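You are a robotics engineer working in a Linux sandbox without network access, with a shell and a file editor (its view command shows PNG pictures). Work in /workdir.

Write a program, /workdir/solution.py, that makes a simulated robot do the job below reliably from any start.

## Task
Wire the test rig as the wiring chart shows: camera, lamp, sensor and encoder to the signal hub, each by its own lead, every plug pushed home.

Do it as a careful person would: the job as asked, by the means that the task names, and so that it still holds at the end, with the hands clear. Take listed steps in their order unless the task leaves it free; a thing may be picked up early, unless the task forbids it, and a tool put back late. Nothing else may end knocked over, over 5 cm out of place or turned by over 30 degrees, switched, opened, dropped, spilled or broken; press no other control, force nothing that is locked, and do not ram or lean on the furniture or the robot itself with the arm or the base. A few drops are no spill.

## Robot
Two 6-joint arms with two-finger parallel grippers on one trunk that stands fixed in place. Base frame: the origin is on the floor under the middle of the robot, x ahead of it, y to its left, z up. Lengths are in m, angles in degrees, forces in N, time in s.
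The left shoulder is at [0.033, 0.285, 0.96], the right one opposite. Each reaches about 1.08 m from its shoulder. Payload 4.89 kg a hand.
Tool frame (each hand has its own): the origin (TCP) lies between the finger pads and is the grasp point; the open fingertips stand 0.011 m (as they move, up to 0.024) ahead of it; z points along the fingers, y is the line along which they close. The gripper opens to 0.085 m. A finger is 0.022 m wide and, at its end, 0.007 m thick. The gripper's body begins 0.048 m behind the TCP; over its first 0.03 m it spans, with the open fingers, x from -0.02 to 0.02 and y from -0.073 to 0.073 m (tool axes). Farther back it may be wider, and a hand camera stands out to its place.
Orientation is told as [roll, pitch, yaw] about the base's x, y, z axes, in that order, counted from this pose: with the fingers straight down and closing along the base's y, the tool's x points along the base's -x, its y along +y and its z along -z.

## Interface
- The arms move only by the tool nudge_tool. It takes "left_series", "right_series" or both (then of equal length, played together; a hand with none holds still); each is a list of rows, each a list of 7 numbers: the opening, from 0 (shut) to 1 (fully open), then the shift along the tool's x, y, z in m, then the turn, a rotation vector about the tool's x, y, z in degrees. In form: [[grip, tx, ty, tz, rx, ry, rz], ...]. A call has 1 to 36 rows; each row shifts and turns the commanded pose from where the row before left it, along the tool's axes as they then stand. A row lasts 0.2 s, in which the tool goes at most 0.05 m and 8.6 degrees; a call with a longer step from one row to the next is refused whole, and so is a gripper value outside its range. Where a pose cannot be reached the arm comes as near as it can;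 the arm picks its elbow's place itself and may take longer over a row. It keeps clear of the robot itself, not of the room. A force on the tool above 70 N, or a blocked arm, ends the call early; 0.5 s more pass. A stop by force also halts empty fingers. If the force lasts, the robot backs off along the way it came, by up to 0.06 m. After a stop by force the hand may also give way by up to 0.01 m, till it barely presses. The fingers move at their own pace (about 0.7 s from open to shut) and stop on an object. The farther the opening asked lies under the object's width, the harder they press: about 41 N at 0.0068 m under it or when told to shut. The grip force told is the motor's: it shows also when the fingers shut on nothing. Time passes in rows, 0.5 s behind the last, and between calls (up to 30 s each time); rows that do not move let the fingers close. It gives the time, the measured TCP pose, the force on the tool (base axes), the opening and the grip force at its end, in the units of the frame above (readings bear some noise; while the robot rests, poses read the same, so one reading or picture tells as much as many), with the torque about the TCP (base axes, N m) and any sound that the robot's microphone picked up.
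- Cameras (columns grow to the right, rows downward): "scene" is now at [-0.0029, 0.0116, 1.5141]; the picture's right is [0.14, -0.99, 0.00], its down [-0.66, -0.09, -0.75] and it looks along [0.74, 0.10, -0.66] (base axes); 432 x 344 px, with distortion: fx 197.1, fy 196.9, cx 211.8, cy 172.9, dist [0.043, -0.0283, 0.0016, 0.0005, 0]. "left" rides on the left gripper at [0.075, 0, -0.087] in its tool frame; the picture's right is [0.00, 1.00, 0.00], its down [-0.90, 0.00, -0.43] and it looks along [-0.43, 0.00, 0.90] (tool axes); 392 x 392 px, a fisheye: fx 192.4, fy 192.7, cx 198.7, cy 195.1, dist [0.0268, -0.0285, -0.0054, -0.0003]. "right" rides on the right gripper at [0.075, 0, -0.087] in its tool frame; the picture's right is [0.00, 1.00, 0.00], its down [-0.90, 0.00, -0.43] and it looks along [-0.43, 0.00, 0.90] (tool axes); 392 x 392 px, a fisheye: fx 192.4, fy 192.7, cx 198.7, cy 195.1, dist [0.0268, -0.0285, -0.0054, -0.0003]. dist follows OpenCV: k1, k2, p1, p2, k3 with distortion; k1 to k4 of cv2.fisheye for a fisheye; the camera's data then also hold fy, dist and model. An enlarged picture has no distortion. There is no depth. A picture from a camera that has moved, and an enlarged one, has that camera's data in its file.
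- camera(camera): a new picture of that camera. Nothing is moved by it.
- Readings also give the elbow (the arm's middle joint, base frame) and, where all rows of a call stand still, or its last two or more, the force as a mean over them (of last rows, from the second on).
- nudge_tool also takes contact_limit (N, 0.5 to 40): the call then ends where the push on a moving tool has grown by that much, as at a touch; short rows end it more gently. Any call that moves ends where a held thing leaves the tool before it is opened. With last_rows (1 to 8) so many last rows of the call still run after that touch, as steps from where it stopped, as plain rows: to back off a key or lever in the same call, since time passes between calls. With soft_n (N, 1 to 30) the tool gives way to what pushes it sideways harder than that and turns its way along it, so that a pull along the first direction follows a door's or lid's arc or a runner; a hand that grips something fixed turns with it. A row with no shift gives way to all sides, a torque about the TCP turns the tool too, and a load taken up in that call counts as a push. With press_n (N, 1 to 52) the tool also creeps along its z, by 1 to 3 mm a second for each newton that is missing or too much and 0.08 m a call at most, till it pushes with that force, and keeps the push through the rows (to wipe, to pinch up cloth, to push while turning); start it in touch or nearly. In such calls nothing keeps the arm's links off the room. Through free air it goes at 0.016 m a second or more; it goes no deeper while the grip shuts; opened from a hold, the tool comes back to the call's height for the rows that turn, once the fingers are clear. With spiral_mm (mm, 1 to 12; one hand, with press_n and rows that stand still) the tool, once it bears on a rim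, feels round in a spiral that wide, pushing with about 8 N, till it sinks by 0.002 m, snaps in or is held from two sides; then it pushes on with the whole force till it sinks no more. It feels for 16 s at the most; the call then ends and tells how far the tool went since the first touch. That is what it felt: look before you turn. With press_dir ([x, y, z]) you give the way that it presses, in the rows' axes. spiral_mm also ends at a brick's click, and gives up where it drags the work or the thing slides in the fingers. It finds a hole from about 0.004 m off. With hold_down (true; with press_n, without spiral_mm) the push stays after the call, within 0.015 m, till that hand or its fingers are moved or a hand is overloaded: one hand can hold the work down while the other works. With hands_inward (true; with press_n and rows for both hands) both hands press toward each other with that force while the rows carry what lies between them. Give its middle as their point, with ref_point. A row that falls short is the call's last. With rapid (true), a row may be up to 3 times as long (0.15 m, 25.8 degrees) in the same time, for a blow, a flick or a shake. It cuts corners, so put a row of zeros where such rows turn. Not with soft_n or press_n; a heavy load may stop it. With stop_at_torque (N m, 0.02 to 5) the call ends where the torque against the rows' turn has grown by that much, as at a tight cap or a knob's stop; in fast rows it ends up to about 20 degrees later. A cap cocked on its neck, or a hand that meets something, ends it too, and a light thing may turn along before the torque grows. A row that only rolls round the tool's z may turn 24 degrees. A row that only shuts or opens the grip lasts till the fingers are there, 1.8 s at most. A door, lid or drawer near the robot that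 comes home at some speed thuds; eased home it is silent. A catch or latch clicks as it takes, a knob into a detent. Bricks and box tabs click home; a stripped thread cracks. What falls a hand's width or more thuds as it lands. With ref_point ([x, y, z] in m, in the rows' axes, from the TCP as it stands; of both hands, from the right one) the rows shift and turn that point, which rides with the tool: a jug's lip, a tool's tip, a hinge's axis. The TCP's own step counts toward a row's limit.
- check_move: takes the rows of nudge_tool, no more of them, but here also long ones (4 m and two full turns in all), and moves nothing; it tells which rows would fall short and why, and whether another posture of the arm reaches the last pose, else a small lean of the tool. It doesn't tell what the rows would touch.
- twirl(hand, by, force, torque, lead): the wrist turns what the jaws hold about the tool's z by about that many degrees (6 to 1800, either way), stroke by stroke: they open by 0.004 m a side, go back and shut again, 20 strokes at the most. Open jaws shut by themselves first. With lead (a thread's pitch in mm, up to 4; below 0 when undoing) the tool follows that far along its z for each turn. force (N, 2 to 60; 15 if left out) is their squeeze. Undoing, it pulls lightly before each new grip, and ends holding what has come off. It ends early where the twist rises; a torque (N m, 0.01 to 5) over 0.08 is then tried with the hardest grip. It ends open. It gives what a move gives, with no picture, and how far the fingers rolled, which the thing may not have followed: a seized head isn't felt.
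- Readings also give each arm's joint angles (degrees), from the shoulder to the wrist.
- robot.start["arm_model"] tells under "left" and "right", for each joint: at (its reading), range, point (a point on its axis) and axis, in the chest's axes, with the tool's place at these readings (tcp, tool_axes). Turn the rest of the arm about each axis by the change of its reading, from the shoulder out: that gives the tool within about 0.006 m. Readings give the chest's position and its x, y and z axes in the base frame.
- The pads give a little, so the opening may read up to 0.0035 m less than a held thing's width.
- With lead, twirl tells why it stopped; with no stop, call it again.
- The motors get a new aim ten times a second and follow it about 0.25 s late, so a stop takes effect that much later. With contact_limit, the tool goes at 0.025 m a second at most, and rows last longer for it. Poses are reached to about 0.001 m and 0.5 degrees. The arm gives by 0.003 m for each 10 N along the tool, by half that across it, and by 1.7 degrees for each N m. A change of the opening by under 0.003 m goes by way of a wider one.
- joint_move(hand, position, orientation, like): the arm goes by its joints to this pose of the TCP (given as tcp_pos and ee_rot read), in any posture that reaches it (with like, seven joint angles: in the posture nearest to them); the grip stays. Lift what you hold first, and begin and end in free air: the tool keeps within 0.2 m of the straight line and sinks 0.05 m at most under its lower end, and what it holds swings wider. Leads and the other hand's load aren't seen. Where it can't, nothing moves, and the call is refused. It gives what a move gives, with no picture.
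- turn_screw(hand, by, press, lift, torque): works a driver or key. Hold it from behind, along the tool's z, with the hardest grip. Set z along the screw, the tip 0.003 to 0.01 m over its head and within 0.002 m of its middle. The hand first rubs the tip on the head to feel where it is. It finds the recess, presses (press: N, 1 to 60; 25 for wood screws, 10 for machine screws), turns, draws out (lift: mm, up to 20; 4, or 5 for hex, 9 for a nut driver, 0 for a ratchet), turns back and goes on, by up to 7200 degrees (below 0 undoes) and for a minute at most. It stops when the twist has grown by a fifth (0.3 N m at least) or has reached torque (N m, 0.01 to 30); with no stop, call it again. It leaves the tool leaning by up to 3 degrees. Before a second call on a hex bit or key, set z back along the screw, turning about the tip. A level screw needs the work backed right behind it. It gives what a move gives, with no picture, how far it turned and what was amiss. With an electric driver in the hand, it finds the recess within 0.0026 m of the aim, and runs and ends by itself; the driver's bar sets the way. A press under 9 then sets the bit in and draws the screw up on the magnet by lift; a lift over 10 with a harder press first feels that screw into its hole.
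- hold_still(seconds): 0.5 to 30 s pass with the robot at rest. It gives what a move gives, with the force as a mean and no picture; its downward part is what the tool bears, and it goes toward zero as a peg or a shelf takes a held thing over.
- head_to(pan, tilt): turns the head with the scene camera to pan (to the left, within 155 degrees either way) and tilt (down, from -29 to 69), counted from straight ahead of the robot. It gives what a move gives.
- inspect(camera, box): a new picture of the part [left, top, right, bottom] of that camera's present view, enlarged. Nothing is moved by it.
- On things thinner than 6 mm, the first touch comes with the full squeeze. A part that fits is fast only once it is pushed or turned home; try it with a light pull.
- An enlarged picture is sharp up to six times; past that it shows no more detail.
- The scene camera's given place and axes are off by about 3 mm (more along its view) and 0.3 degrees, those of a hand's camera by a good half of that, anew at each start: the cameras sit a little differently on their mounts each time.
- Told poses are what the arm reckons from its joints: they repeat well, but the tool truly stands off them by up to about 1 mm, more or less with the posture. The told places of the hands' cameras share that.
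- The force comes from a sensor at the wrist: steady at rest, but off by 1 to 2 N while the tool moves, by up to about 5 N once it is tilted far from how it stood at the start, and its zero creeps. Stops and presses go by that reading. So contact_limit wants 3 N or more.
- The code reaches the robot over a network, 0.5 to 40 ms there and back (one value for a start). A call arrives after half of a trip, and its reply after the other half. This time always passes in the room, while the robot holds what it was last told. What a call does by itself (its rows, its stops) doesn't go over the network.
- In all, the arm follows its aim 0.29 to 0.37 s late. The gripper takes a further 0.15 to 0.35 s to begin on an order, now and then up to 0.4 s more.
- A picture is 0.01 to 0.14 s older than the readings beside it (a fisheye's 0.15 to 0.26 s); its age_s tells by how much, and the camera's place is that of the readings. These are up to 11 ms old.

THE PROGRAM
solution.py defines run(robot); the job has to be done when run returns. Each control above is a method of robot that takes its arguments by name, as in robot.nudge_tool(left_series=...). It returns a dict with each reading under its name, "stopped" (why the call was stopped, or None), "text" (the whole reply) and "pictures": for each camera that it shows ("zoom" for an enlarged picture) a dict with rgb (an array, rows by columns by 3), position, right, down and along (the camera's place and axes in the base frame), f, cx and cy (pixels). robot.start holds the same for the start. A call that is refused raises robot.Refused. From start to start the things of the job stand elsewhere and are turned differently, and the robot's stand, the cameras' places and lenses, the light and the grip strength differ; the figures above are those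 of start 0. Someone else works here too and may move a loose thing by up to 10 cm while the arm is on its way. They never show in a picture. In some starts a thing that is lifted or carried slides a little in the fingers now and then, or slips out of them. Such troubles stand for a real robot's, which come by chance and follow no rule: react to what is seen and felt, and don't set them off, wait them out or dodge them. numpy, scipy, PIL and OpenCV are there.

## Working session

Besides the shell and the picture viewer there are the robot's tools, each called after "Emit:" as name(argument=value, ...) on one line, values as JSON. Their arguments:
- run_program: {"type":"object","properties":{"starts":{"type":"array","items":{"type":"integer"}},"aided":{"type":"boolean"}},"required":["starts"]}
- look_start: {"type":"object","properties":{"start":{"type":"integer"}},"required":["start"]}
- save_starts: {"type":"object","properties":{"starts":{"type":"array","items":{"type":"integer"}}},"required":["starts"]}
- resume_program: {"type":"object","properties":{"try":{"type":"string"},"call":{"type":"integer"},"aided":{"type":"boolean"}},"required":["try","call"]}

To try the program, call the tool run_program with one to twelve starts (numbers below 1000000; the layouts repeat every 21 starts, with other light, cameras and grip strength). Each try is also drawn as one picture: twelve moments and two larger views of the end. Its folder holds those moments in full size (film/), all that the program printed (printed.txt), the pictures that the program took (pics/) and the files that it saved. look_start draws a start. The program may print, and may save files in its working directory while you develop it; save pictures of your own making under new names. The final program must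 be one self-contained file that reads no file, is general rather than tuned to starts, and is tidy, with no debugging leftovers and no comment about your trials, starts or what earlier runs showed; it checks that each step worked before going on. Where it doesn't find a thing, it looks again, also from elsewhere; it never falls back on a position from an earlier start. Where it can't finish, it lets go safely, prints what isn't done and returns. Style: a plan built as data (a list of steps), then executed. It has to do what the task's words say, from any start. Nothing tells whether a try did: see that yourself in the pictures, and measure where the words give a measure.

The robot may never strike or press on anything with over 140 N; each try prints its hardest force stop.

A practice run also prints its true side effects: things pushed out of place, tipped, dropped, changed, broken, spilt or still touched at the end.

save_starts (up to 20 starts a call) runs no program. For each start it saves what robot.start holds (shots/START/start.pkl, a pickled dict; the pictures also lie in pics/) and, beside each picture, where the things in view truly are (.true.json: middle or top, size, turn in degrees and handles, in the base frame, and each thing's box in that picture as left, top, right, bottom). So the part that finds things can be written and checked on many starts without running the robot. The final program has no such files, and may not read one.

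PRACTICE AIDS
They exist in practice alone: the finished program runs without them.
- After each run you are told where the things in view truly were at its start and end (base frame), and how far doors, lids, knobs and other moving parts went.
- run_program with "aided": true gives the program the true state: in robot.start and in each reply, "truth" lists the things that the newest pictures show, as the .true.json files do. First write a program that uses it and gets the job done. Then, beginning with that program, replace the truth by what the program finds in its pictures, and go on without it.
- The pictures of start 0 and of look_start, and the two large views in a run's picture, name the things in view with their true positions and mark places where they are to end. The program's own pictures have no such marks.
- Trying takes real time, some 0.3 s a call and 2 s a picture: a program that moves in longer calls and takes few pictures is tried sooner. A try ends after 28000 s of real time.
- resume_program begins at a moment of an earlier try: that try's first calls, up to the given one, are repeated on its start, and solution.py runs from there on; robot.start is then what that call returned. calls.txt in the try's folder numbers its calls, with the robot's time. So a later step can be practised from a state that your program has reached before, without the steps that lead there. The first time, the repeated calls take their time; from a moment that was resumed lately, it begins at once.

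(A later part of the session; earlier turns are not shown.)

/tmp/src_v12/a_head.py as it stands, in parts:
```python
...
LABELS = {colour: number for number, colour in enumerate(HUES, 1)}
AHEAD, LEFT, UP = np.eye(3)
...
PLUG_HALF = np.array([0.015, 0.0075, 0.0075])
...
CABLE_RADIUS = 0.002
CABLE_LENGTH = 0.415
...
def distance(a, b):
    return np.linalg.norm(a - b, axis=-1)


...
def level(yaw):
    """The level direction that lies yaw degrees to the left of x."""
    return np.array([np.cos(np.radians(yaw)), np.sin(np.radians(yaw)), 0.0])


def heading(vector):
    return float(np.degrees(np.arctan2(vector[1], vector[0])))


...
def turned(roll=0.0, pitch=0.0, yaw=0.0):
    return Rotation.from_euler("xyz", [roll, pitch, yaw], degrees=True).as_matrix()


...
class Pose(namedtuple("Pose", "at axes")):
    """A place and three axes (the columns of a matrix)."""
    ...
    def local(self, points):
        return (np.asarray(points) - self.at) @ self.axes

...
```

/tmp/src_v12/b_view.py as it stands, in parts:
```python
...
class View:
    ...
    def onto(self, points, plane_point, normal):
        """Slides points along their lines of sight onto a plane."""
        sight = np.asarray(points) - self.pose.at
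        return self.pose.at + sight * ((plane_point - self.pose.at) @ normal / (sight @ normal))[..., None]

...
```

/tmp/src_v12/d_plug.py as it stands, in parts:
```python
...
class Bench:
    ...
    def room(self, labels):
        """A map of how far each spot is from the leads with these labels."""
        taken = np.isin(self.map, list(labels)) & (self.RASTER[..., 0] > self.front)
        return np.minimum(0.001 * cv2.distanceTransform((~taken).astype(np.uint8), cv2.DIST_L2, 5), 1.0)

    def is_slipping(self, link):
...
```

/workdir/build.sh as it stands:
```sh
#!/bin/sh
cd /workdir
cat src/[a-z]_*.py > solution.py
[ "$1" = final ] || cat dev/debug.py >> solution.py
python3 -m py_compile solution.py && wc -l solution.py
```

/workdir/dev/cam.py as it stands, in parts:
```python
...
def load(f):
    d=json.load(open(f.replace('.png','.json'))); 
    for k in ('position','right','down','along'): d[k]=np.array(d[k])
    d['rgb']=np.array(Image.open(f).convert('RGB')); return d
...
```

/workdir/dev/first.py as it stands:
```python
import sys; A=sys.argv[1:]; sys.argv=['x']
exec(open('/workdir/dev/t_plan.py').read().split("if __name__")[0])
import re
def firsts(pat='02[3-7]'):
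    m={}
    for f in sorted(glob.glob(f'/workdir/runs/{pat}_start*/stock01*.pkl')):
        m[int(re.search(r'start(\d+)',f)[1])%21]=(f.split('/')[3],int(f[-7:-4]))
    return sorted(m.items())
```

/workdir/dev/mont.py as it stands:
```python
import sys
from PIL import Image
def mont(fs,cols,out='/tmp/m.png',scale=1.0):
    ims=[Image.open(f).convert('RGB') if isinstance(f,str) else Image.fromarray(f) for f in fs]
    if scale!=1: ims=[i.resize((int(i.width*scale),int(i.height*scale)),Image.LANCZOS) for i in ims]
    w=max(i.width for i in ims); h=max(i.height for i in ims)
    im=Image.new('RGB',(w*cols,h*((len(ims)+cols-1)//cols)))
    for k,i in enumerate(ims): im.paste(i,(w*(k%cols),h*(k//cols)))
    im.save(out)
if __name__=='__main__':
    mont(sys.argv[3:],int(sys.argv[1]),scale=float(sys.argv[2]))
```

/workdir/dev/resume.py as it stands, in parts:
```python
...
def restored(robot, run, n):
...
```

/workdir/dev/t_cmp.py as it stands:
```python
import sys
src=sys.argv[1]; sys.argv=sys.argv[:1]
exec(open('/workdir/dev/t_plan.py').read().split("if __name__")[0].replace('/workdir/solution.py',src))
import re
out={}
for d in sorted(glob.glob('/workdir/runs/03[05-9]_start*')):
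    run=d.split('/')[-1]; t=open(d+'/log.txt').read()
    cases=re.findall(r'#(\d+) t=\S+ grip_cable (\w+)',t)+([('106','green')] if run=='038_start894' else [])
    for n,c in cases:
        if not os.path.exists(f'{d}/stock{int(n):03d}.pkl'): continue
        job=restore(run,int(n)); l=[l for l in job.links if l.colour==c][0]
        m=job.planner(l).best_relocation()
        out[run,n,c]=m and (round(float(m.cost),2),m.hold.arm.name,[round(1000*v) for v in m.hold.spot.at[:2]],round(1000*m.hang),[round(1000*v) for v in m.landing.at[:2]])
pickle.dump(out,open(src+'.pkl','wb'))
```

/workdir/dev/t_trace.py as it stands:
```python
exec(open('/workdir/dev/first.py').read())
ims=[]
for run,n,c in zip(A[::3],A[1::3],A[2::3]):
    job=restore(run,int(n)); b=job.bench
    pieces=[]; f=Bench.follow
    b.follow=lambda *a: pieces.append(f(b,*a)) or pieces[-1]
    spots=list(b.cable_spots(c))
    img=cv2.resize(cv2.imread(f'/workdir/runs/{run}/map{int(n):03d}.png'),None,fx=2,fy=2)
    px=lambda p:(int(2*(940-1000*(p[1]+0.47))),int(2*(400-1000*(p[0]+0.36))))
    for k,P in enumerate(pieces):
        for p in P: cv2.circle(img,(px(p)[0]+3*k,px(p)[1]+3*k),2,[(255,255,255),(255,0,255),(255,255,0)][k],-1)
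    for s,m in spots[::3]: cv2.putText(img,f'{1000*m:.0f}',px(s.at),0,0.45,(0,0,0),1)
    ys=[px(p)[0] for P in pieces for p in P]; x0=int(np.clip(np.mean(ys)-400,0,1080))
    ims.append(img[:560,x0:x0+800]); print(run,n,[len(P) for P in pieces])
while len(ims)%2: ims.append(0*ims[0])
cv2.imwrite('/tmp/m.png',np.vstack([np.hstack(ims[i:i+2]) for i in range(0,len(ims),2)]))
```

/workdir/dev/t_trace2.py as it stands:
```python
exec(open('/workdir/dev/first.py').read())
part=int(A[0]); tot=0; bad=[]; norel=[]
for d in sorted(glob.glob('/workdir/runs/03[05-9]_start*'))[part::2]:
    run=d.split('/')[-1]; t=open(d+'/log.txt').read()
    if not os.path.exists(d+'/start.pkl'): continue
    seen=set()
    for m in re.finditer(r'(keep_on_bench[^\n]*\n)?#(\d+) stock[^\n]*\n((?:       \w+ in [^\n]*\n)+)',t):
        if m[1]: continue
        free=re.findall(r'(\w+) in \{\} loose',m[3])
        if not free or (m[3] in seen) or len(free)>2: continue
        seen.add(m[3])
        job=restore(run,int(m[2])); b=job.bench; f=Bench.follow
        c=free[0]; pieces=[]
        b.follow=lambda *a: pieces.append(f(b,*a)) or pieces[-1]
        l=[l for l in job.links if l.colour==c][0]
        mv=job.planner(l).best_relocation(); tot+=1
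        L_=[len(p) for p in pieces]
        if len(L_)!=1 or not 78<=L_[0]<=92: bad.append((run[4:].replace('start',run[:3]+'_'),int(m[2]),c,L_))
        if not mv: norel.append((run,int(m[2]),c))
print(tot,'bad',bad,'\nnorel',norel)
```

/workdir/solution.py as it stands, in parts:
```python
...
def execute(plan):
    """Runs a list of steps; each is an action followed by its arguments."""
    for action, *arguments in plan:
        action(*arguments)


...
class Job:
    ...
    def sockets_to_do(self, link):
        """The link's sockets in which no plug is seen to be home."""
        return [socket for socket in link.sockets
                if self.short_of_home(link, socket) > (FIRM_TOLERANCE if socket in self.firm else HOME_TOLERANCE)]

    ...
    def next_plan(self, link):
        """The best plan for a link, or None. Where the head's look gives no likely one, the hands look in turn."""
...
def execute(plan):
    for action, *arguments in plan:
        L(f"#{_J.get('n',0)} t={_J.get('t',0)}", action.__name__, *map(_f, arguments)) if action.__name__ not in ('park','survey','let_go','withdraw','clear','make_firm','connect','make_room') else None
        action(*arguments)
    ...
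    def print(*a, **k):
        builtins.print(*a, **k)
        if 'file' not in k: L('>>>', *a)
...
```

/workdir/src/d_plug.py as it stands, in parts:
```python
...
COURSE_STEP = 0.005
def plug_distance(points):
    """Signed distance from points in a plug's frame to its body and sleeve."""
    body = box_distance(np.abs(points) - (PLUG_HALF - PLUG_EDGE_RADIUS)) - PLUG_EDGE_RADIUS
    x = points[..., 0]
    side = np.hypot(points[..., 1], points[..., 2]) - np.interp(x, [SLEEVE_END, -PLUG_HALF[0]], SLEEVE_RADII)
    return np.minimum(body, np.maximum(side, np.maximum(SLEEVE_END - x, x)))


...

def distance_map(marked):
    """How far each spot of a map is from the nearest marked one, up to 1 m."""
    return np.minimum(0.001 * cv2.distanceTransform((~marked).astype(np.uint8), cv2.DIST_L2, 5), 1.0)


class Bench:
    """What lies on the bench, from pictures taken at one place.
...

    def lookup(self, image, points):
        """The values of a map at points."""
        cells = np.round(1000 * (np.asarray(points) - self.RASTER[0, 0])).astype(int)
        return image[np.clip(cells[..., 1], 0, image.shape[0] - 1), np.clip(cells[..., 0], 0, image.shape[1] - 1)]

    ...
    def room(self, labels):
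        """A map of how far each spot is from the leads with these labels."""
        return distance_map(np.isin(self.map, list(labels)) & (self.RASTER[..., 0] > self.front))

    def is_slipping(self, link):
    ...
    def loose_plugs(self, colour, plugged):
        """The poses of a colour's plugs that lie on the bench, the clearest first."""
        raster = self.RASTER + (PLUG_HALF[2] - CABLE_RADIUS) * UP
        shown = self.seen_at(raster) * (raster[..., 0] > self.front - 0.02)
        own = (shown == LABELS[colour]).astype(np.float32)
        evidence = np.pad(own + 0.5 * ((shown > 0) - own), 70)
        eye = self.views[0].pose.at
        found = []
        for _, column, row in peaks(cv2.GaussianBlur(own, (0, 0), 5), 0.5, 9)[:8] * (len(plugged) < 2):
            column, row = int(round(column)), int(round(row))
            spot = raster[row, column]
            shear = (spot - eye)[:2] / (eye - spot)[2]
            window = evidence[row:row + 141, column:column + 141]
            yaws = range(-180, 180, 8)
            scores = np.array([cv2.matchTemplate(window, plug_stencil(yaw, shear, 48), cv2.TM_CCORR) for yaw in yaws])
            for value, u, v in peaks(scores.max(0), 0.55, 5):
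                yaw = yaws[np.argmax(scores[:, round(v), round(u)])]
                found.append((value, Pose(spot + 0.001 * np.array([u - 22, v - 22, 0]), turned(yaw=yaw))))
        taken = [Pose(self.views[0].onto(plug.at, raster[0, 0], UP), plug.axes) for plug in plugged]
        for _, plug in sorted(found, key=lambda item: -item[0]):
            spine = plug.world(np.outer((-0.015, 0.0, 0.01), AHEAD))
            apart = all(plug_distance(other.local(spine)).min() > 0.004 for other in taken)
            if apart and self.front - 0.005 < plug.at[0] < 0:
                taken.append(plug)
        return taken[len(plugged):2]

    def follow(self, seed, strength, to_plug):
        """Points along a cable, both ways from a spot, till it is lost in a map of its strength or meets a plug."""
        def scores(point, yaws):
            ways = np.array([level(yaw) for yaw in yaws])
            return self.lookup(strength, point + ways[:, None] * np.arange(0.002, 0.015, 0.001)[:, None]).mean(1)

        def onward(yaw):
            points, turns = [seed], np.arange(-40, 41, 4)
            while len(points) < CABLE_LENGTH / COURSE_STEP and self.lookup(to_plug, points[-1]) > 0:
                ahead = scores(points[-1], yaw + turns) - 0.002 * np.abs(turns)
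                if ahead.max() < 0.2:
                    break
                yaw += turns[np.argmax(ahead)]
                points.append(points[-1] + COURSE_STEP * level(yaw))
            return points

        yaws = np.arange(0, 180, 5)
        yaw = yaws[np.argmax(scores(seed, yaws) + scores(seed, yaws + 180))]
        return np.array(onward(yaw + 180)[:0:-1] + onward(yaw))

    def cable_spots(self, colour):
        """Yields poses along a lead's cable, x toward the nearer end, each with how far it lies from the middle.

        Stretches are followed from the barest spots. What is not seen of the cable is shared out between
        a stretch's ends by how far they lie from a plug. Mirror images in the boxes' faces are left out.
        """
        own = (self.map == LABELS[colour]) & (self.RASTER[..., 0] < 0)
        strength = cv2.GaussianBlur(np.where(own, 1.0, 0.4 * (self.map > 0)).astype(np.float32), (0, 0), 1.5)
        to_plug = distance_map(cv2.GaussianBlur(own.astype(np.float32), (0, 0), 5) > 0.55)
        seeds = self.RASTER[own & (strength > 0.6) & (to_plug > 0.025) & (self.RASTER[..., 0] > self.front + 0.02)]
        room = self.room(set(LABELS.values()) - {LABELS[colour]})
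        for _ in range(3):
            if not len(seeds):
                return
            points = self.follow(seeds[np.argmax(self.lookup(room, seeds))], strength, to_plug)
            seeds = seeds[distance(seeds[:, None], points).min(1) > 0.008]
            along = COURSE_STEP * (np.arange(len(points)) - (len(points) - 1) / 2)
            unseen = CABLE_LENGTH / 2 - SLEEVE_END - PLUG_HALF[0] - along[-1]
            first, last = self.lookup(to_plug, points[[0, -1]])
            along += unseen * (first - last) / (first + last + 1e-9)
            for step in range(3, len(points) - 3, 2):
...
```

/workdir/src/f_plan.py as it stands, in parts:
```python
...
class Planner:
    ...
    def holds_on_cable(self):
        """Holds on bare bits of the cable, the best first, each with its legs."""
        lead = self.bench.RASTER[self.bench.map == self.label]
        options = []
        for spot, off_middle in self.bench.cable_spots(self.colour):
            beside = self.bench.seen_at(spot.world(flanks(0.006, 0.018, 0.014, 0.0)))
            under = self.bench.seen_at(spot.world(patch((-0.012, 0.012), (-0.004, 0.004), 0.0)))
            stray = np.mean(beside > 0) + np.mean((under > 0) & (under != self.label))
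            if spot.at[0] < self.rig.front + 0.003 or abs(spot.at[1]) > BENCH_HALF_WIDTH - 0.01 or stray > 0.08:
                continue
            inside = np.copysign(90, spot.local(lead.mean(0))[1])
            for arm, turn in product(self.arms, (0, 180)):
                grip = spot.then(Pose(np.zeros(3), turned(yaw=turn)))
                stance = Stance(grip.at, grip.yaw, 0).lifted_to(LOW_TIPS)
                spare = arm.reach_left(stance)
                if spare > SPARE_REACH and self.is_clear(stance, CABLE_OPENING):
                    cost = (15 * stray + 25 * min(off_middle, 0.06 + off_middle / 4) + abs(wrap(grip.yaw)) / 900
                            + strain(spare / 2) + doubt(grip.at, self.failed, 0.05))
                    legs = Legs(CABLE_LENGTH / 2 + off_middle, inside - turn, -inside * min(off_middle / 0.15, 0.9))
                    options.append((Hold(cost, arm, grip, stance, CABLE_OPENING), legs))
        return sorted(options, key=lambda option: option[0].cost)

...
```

View /tmp/m.png

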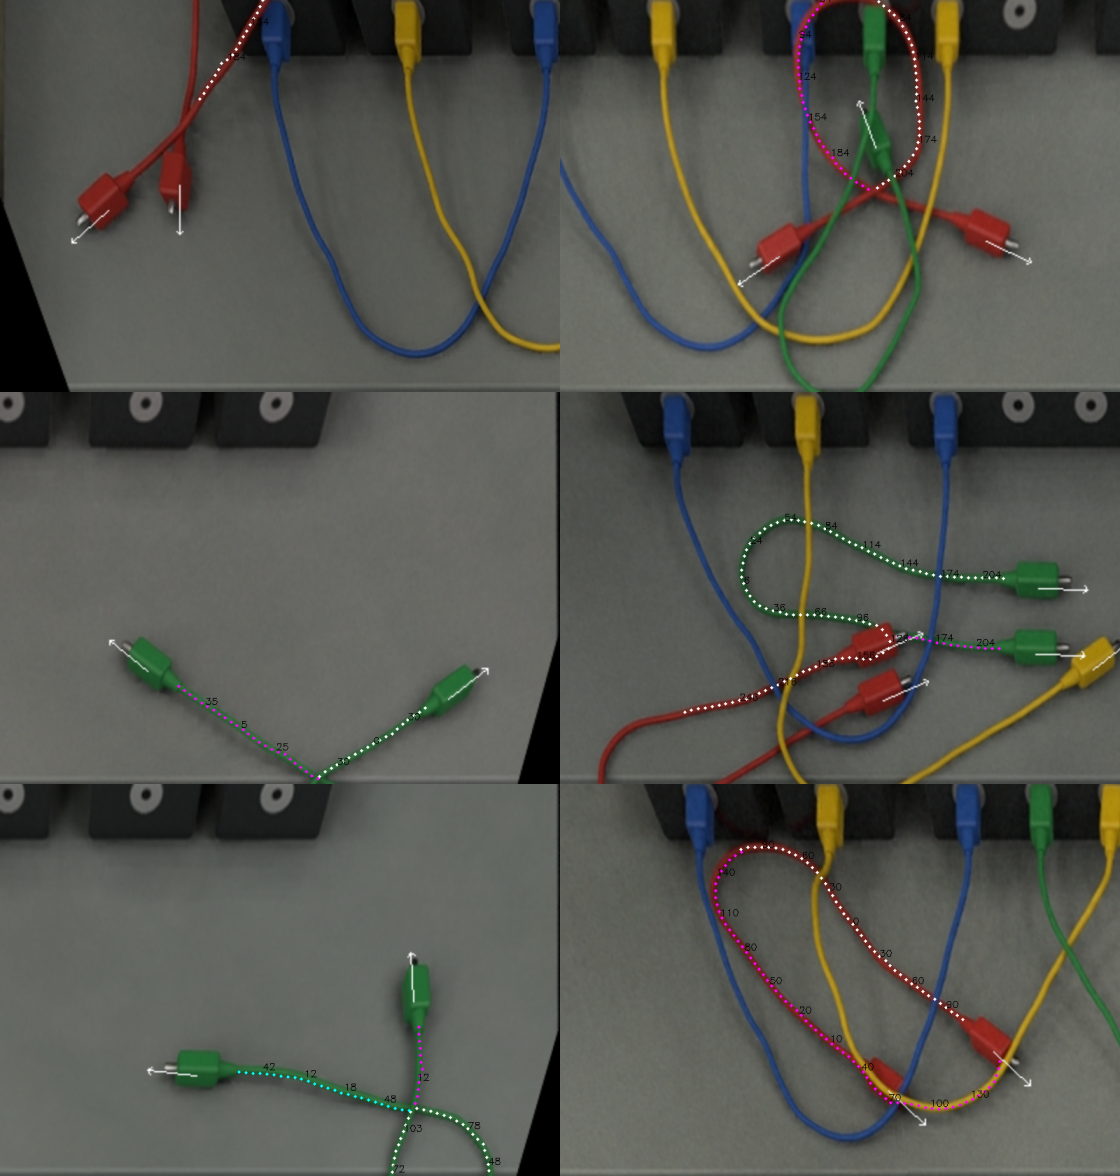

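```bash
cd /workdir && python3 - <<'E'
def sub(p, old, new):
    s=open(p).read()
    assert s.count(old)==1, (p, old, s.count(old))
    open(p,'w').write(s.replace(old,new))
p='src/d_plug.py'; s=open(p).read()
s=s[:s.index('    def follow(self, seed, strength, to_plug):')]+'''    def follow(self, seed, strength, to_plug):
        """Points along a cable, both ways from a spot, till it meets a plug or is lost under other leads."""
        def scores(point, yaws):
            ways = np.array([level(yaw) for yaw in yaws])
            return self.lookup(strength, point + ways[:, None] * np.arange(0.002, 0.015, 0.001)[:, None]).mean(1)

        def onward(yaw):
            points, seen, turns = [seed], 1, np.arange(-40, 41, 4)
            while len(points) < min(seen + 8, CABLE_LENGTH / COURSE_STEP) and self.lookup(to_plug, points[-1]) > 0.003:
                ahead = scores(points[-1], yaw + turns) - 0.002 * np.abs(turns)
                if ahead.max() < 0.2:
                    break
                yaw += turns[np.argmax(ahead)]
                points.append(points[-1] + COURSE_STEP * level(yaw))
                if self.lookup(strength, points[-1]) > 0.5:
                    seen = len(points)
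            return points[:seen]

        yaws = np.arange(0, 180, 5)
        yaw = yaws[np.argmax(scores(seed, yaws) + scores(seed, yaws + 180))]
        return np.array(onward(yaw + 180)[:0:-1] + onward(yaw))

    def cable_spots(self, colour, plugs):
        """Yields poses along a lead's cable, x toward the nearer end, each with how far it lies from the middle.

        Stretches are followed from the barest spots. What is not seen of the cable is shared out between
        a stretch's ends by how far they lie from a plug. Mirror images in the boxes' faces are left out.
        """
        own = (self.map == LABELS[colour]) & (self.RASTER[..., 0] < 0)
        strength = cv2.GaussianBlur(np.where(own, 1.0, 0.4 * (self.map > 0)).astype(np.float32), (0, 0), 1.5)
        to_plug = np.ones(own.shape)
        for plug in plugs:
            to_plug = np.clip(plug_distance(self.seen_on(plug, CABLE_RADIUS).local(self.RASTER)), 0, to_plug)
        seeds = self.RASTER[(strength > 0.6) & (to_plug > 0.02) & (self.RASTER[..., 0] > self.front + 0.02)]
        room = self.room(set(LABELS.values()) - {LABELS[colour]})
        for _ in range(3):
            if not len(seeds):
                return
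            points = self.follow(seeds[np.argmax(self.lookup(room, seeds))], strength, to_plug)
            seeds = seeds[distance(seeds[:, None], points).min(1) > 0.008]
            along = COURSE_STEP * (np.arange(len(points)) - (len(points) - 1) / 2)
            first, last = self.lookup(to_plug, points[[0, -1]])
            along += (CABLE_LENGTH / 2 - along[-1]) * (first - last) / (first + last + 0.003)
            for step in range(2, len(points) - 2, 2):
                outward = np.copysign(1, along[step]) * (points[step + 1] - points[step - 1])
                yield Pose(points[step], turned(yaw=heading(outward))), abs(along[step])


'''
open(p,'w').write(s)
sub(p,'''        return distance_map(np.isin(self.map, list(labels)) & (self.RASTER[..., 0] > self.front))
''','''        taken = np.isin(self.map, list(labels)) & (self.RASTER[..., 0] > self.front)
        return np.minimum(0.001 * cv2.distanceTransform((~taken).astype(np.uint8), cv2.DIST_L2, 5), 1.0)
''')
sub(p,'''def distance_map(marked):
    """How far each spot of a map is from the nearest marked one, up to 1 m."""
    return np.minimum(0.001 * cv2.distanceTransform((~marked).astype(np.uint8), cv2.DIST_L2, 5), 1.0)


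''','')
sub(p,'''    def lookup(self, image, points):
''','''    def seen_on(self, plug, height):
        """The pose in which a plug shows on a level plane."""
        return Pose(self.views[0].onto(plug.at, height * UP, UP), plug.axes)

    def lookup(self, image, points):
''')
sub(p,'''[Pose(self.views[0].onto(plug.at, raster[0, 0], UP), plug.axes) for plug in plugged]''','''[self.seen_on(plug, PLUG_HALF[2]) for plug in plugged]''')
sub('src/f_plan.py','self.bench.cable_spots(self.colour)','self.bench.cable_spots(self.colour, self.loose)')
sub('dev/t_trace.py','b.cable_spots(c)','b.cable_spots(c,b.loose[[l for l in job.links if l.colour==c][0]])')
sub('dev/t_trace2.py','78<=L_[0]<=92','74<=L_[0]<=90')
sub('dev/t_trace2.py',"if not free or","if not free or run=='030_start644' or")
E
./build.sh; (OMP_NUM_THREADS=1 python3 dev/t_trace2.py 0 > /tmp/f1.txt 2>&1 &) ; OMP_NUM_THREADS=1 python3 dev/t_trace2.py 1 > /tmp/f2.txt 2>&1; sleep 15; cat /tmp/f1.txt /tmp/f2.txt | cut -c1-1800
```

```text
1733 solution.py
136 bad [('030_632', 159, 'red', [47, 30]), ('030_632', 177, 'red', [47, 30]), ('030_641', 127, 'red', [94]), ('030_641', 148, 'red', [93]), ('030_641', 166, 'red', [93]), ('030_645', 179, 'red', [101]), ('030_647', 125, 'green', [32, 41]), ('030_647', 139, 'green', [32, 41]), ('035_693', 111, 'green', [32, 84]), ('035_693', 167, 'red', [95, 88, 17]), ('035_697', 88, 'green', [64, 13]), ('035_703', 127, 'red', [48, 33]), ('035_703', 145, 'red', [48, 32]), ('035_710', 130, 'green', [61, 63]), ('035_710', 140, 'green', [62, 63]), ('035_710', 150, 'green', [62, 5]), ('037_842', 148, 'red', [12, 15]), ('037_842', 166, 'red', [12, 15]), ('037_844', 88, 'green', [65, 13]), ('037_844', 106, 'green', [65, 13]), ('037_844', 148, 'red', [94, 90]), ('037_849', 88, 'green', [63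, 85]), ('038_887', 127, 'red', [42, 33]), ('038_887', 145, 'red', [43, 33]), ('038_893', 127, 'red', [93, 7, 11]), ('038_893', 148, 'red', [94, 82]), ('038_893', 166, 'red', [94, 8, 8]), ('038_893', 177, 'red', [93, 7, 12]), ('038_893', 198, 'red', [52, 28])] 
norel [('037_start842', 148, 'red')]
164 bad [('030_642', 170, 'red', [33, 84]), ('030_649', 131, 'red', [33, 36]), ('030_649', 152, 'red', [33, 36]), ('030_649', 170, 'red', [33, 36]), ('030_649', 184, 'red', [33, 36]), ('035_695', 127, 'green', [70, 6]), ('035_695', 148, 'red', [46, 29]), ('035_700', 188, 'red', [52, 28]), ('035_708', 186, 'red', [28, 51]), ('035_711', 88, 'green', [64, 9]), ('037_840', 212, 'red', [49, 26]), ('037_852', 162, 'red', [94]), ('037_852', 180, 'red', [94]), ('037_852', 190, 'red', [94]), ('037_855', 189, 'red', [28, 52]), ('037_858', 88, 'green', [65, 11]), ('037_858', 106, 'green', [67, 11]), ('038_889', 188, 'red', [53, 25]), ('038_892', 127, 'red', [49, 33]), ('038_892', 145, 'red', [49, 33]), ('038_896', 154, 'red', [94]), ('038_896', 172, 'red', [94]), ('038_896', 224, 'red', [94, 89])] 
norel [('030_start649', 131, 'red')]
```

```bash
cd /workdir && python3 dev/t_trace.py 035_start693 167 red 038_start893 166 red 037_start852 190 red 035_start708 186 red 035_start693 111 green 038_start892 145 red; python3 - <<'E'
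import cv2
i=cv2.imread('/tmp/m.png'); cv2.imwrite('/tmp/m.png',cv2.resize(i,None,fx=0.7,fy=0.7,interpolation=cv2.INTER_AREA))
E
```

```text
035_start693 167 [95, 88, 17]
038_start893 166 [94, 8, 8]
037_start852 190 [94]
035_start708 186 [28, 51]
035_start693 111 [32, 84]
038_start892 145 [49, 33]
```

View /tmp/m.png

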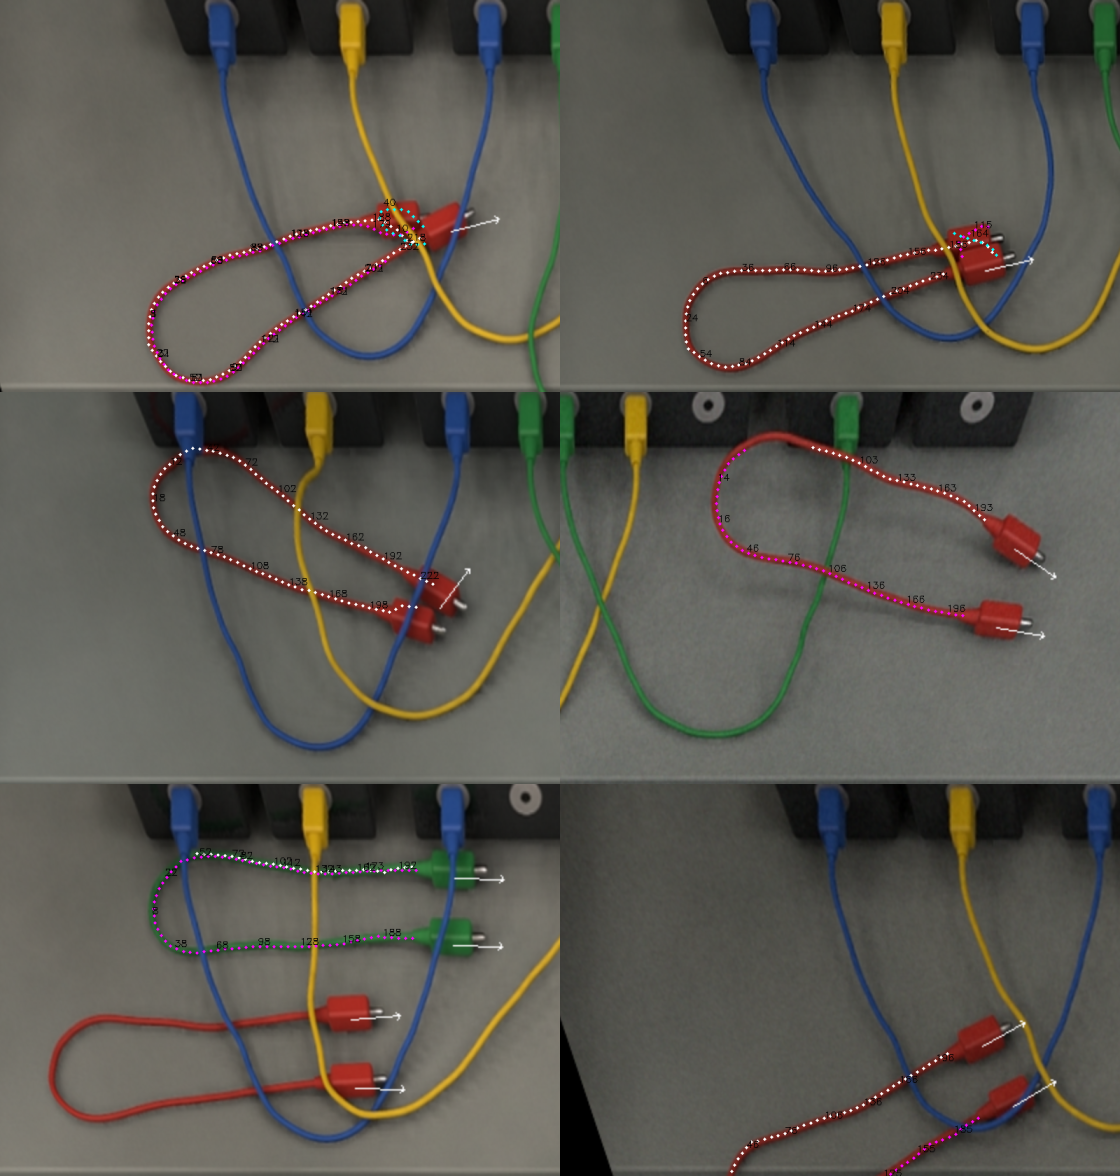

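```bash
cd /workdir && cp solution.py /tmp/sol_v13.py; OMP_NUM_THREADS=1 python3 dev/t_cmp.py /tmp/sol_v13.py; python3 - <<'E'
import pickle
a=pickle.load(open('/tmp/sol_v12.py.pkl','rb')); b=pickle.load(open('/tmp/sol_v13.py.pkl','rb'))
same=0
for k in a:
    x,y=a[k],b[k]
    if x and y and abs(x[2][0]-y[2][0])+abs(x[2][1]-y[2][1])<25 and abs(x[3]-y[3])<15: same+=1
    else: print(k,x,y)
print(same,len(a))
E
cat > /tmp/exp.py <<'E'
def run(robot):
    job = restored(robot, '038_start894', 106)
    link = job.links[2]
    # force the hand surveys once, to exercise them
    job.failed[link] += [p.at for p in job.bench.loose[link]] * 2
    job.failed[link] += [s.at for s, _ in job.bench.cable_spots('green', job.bench.loose[link])]
    plan = job.next_plan(link)
    print('forced', plan and round(plan.cost, 2))
    job.failed[link].clear()
    execute([(job.connect, l) for l in job.links])
    print([job.sockets_to_do(l) for l in job.links])
E
./build.sh && cat dev/resume.py /tmp/exp.py >> solution.py
```

```text
('030_start642', '188', 'red') (2.34, 'left', [-66, 161], 412, [-157, -30]) (0.58, 'left', [-26, 302], 244, [-109, -225])
('030_start645', '106', 'green') (2.26, 'left', [-89, 184], 390, [-85, 45]) (1.34, 'left', [-105, 268], 308, [-109, -90])
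('035_start693', '167', 'red') (0.32, 'left', [-225, 306], 240, [-109, -315]) (0.27, 'left', [-186, 320], 239, [-109, -315])
('035_start705', '201', 'red') (0.09, 'left', [-60, 162], 238, [-109, -105]) (2.57, 'left', [-64, 159], 343, [-97, -240])
('037_start844', '148', 'red') (0.48, 'left', [-231, 326], 255, [-109, -315]) (1.11, 'left', [-226, 325], 289, [-109, -270])
('037_start855', '106', 'green') (2.23, 'left', [-89, 183], 392, [-85, 45]) (1.37, 'left', [-105, 266], 307, [-109, -90])
('038_start894', '226', 'red') (2.56, 'left', [-126, 206], 380, [-85, 45]) (2.64, 'left', [-93, 135], 381, [-85, -120])
('038_start894', '106', 'green') None (1.17, 'left', [-67, 123], 333, [-97, -90])
('038_start896', '193', 'red') (0.43, 'right', [-88, -128], 243, [-109, -75]) (1.39, 'right', [-44, -79], 243, [-109, -300])
('038_start896', '203', 'red') (1.33, 'right', [-61, -79], 288, [-109, -225]) (1.38, 'right', [-44, -79], 242, [-109, -300])
55 65
1733 solution.py
```

Emit:
resume_program(try="038_start894", call=106)

```text
start 894: the program ran to its end; ended at 487 s after 154 calls; force stops 0; side effects: none; picture: runs/039_start894/film.png
truly, at the start (base frame, m): blue lead middle [0.733, -0.142, 0.743]; blue plug middle [0.749, -0.012, 0.747], turned -171.0 degrees; blue plug middle [0.702, -0.02, 0.747], turned -171.0 degrees; yellow lead middle [0.822, -0.209, 0.743]; yellow plug middle [0.816, -0.08, 0.747], turned -166.0 degrees; yellow plug middle [0.769, -0.091, 0.747], turned -166.0 degrees; green lead middle [0.829, 0.161, 0.744]; green plug middle [0.763, 0.058, 0.747], turned -33.0 degrees; green plug middle [0.803, 0.032, 0.747], turned -33.0 degrees; red lead middle [0.785, 0.242, 0.743]; red plug middle [0.687, 0.158, 0.747], turned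 -38.0 degrees; red plug middle [0.725, 0.128, 0.747], turned -38.0 degrees
truly, at the end (base frame, m): blue lead middle [0.74, 0.239, 0.755]; blue plug middle [0.859, 0.14, 0.77], turned 90.0 degrees; blue plug middle [0.859, 0.325, 0.77], turned 90.0 degrees; yellow lead middle [0.741, 0.139, 0.756]; yellow plug middle [0.859, 0.04, 0.77], turned 90.0 degrees; yellow plug middle [0.858, 0.235, 0.77], turned 88.0 degrees; green lead middle [0.743, -0.024, 0.757]; green plug middle [0.859, -0.105, 0.77], turned 90.0 degrees; green plug middle [0.859, 0.09, 0.77], turned 90.0 degrees; red lead middle [0.75, -0.092, 0.769]; red plug middle [0.859, -0.01, 0.77], turned -57.0 degrees; red plug middle [0.859, -0.195, 0.77], turned 90.0 degrees; wash bowl middle [0.75, 0.67, 0.938], turned 180.0 degrees
forced 13.29
setback: a lead lies over the green plug
setback: a lead lies over the green plug
[[], [], [], []]
```

```bash
cd /workdir && ./build.sh >/dev/null; python3 dev/steps.sh 039_start894; sed -n 1,32p runs/039_start894/log.txt | grep -v -e blue -e yellow | cut -c1-150; python3 dev/mont.py 3 0.55 $(ls runs/039_start894/map*.png | head -3)
```

```text
039_start894 HANDLOOK HANDLOOK
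#120 green plug l (-73,-35|-124) c0.00
#130 green plug l (-113,-8|-124) c0.24
#140 green cable l (-67,121|-100) c2.22 land(-97,-90)
#162 green plug l (-112,-122|60) c0.00 land(-123,-178) plug>3
#182 green plug r (-174,-160|-52) c0.00 plug>6
#200 red plug l (-151,62|-132) c0.00 land(-111,-253) plug>5
#221 red plug r (-15,-75|0) c0.00 PULL [pop] land(-112,-94) plug>7
#242 red plug l (-136,-59|44) c0.00 plug>5
#106 stock front -0.237
       green in {} loose [(-74, -35, -124), (-113, -9, -124)]
       red in {} loose [(-151, 62, -132), (-183, 135, -124)]
      option 14.00 left plug_in
      option 16.24 left append
#107 t=None survey_by_hand left
      #111 fit P([-16.1, 74.5, 30.0],[-0.0, 0.0, 0.1]) d=P([-1.1, -0.4, -0.0],[-0.0, 0.0, 0.1]) fill 1.00 cov 0.00 m 0.093
      #111 fit P([-16.6, 260.0, 30.0],[0.1, 0.1, 0.5]) d=P([-1.6, -0.2, -0.0],[0.1, 0.1, 0.5]) fill 0.96 cov 0.00 m 0.105
      #111 fit P([-16.2, -26.0, 30.0],[-0.1, 0.0, -0.4]) d=P([-1.2, -0.9, 0.0],[-0.1, 0.0, -0.4]) fill 1.00 cov 0.00 m 0.097
      #111 fit P([-16.4, 169.8, 30.0],[0.3, -0.0, 0.7]) d=P([-1.4, -0.4, -0.0],[0.3, -0.0, 0.7]) fill 1.00 cov 0.00 m 0.096
#111 stock front -0.237
       green in {} loose [(-73, -34, -124), (-113, -9, -116)]
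       red in {} loose [(-151, 61, -124), (-186, 134, -132)]
      option 15.99 right plug_in
      option 13.29 left append
#112 t=198.8 survey_by_hand right
      #116 fit P([-15.4, 76.0, 30.0],[0.3, 0.0, 0.5]) d=P([-0.4, 1.1, 0.0],[0.3, 0.0, 0.5]) fill 1.00 cov 0.00 m 0.096
      #116 fit P([-15.5, 261.3, 30.0],[0.0, 0.2, -0.7]) d=P([-0.5, 1.1, 0.0],[0.0, 0.2, -0.7]) fill 1.00 cov 0.00 m 0.124
      #116 fit P([-15.5, -24.7, 30.0],[0.1, 0.0, 0.3]) d=P([-0.5, 0.4, -0.0],[0.1, 0.0, 0.3]) fill 1.00 cov 0.00 m 0.094
      #116 fit P([-15.6, 171.2, 30.0],[0.1, 0.2, -0.9]) d=P([-0.6, 1.1, 0.0],[0.1, 0.2, -0.9]) fill 1.00 cov 0.00 m 0.106
#116 stock front -0.237
       green in {} loose [(-72, -33, -124), (-115, -13, -116)]
       red in {} loose [(-153, 62, -132), (-184, 137, -124)]
      option 14.50 left plug_in
      option 13.41 left append
#120 stock front -0.237
```

View /tmp/m.png

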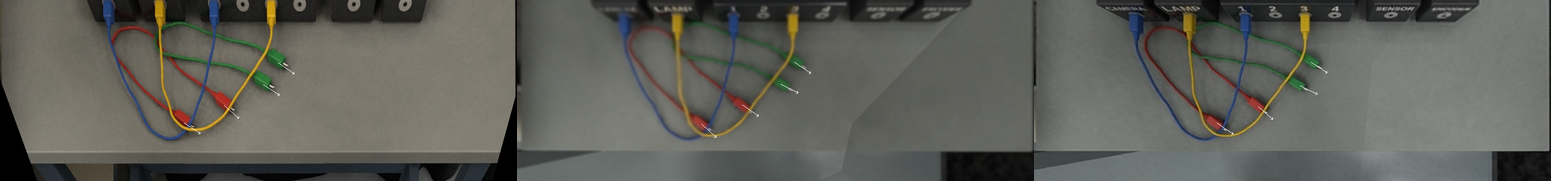

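```bash
cd /workdir && rm -rf /tmp/src_v13 && cp -r src /tmp/src_v13 && ./build.sh && awk 'length>120{print FILENAME": "FNR": "length}' src/*.py
```

```text
1733 solution.py
```

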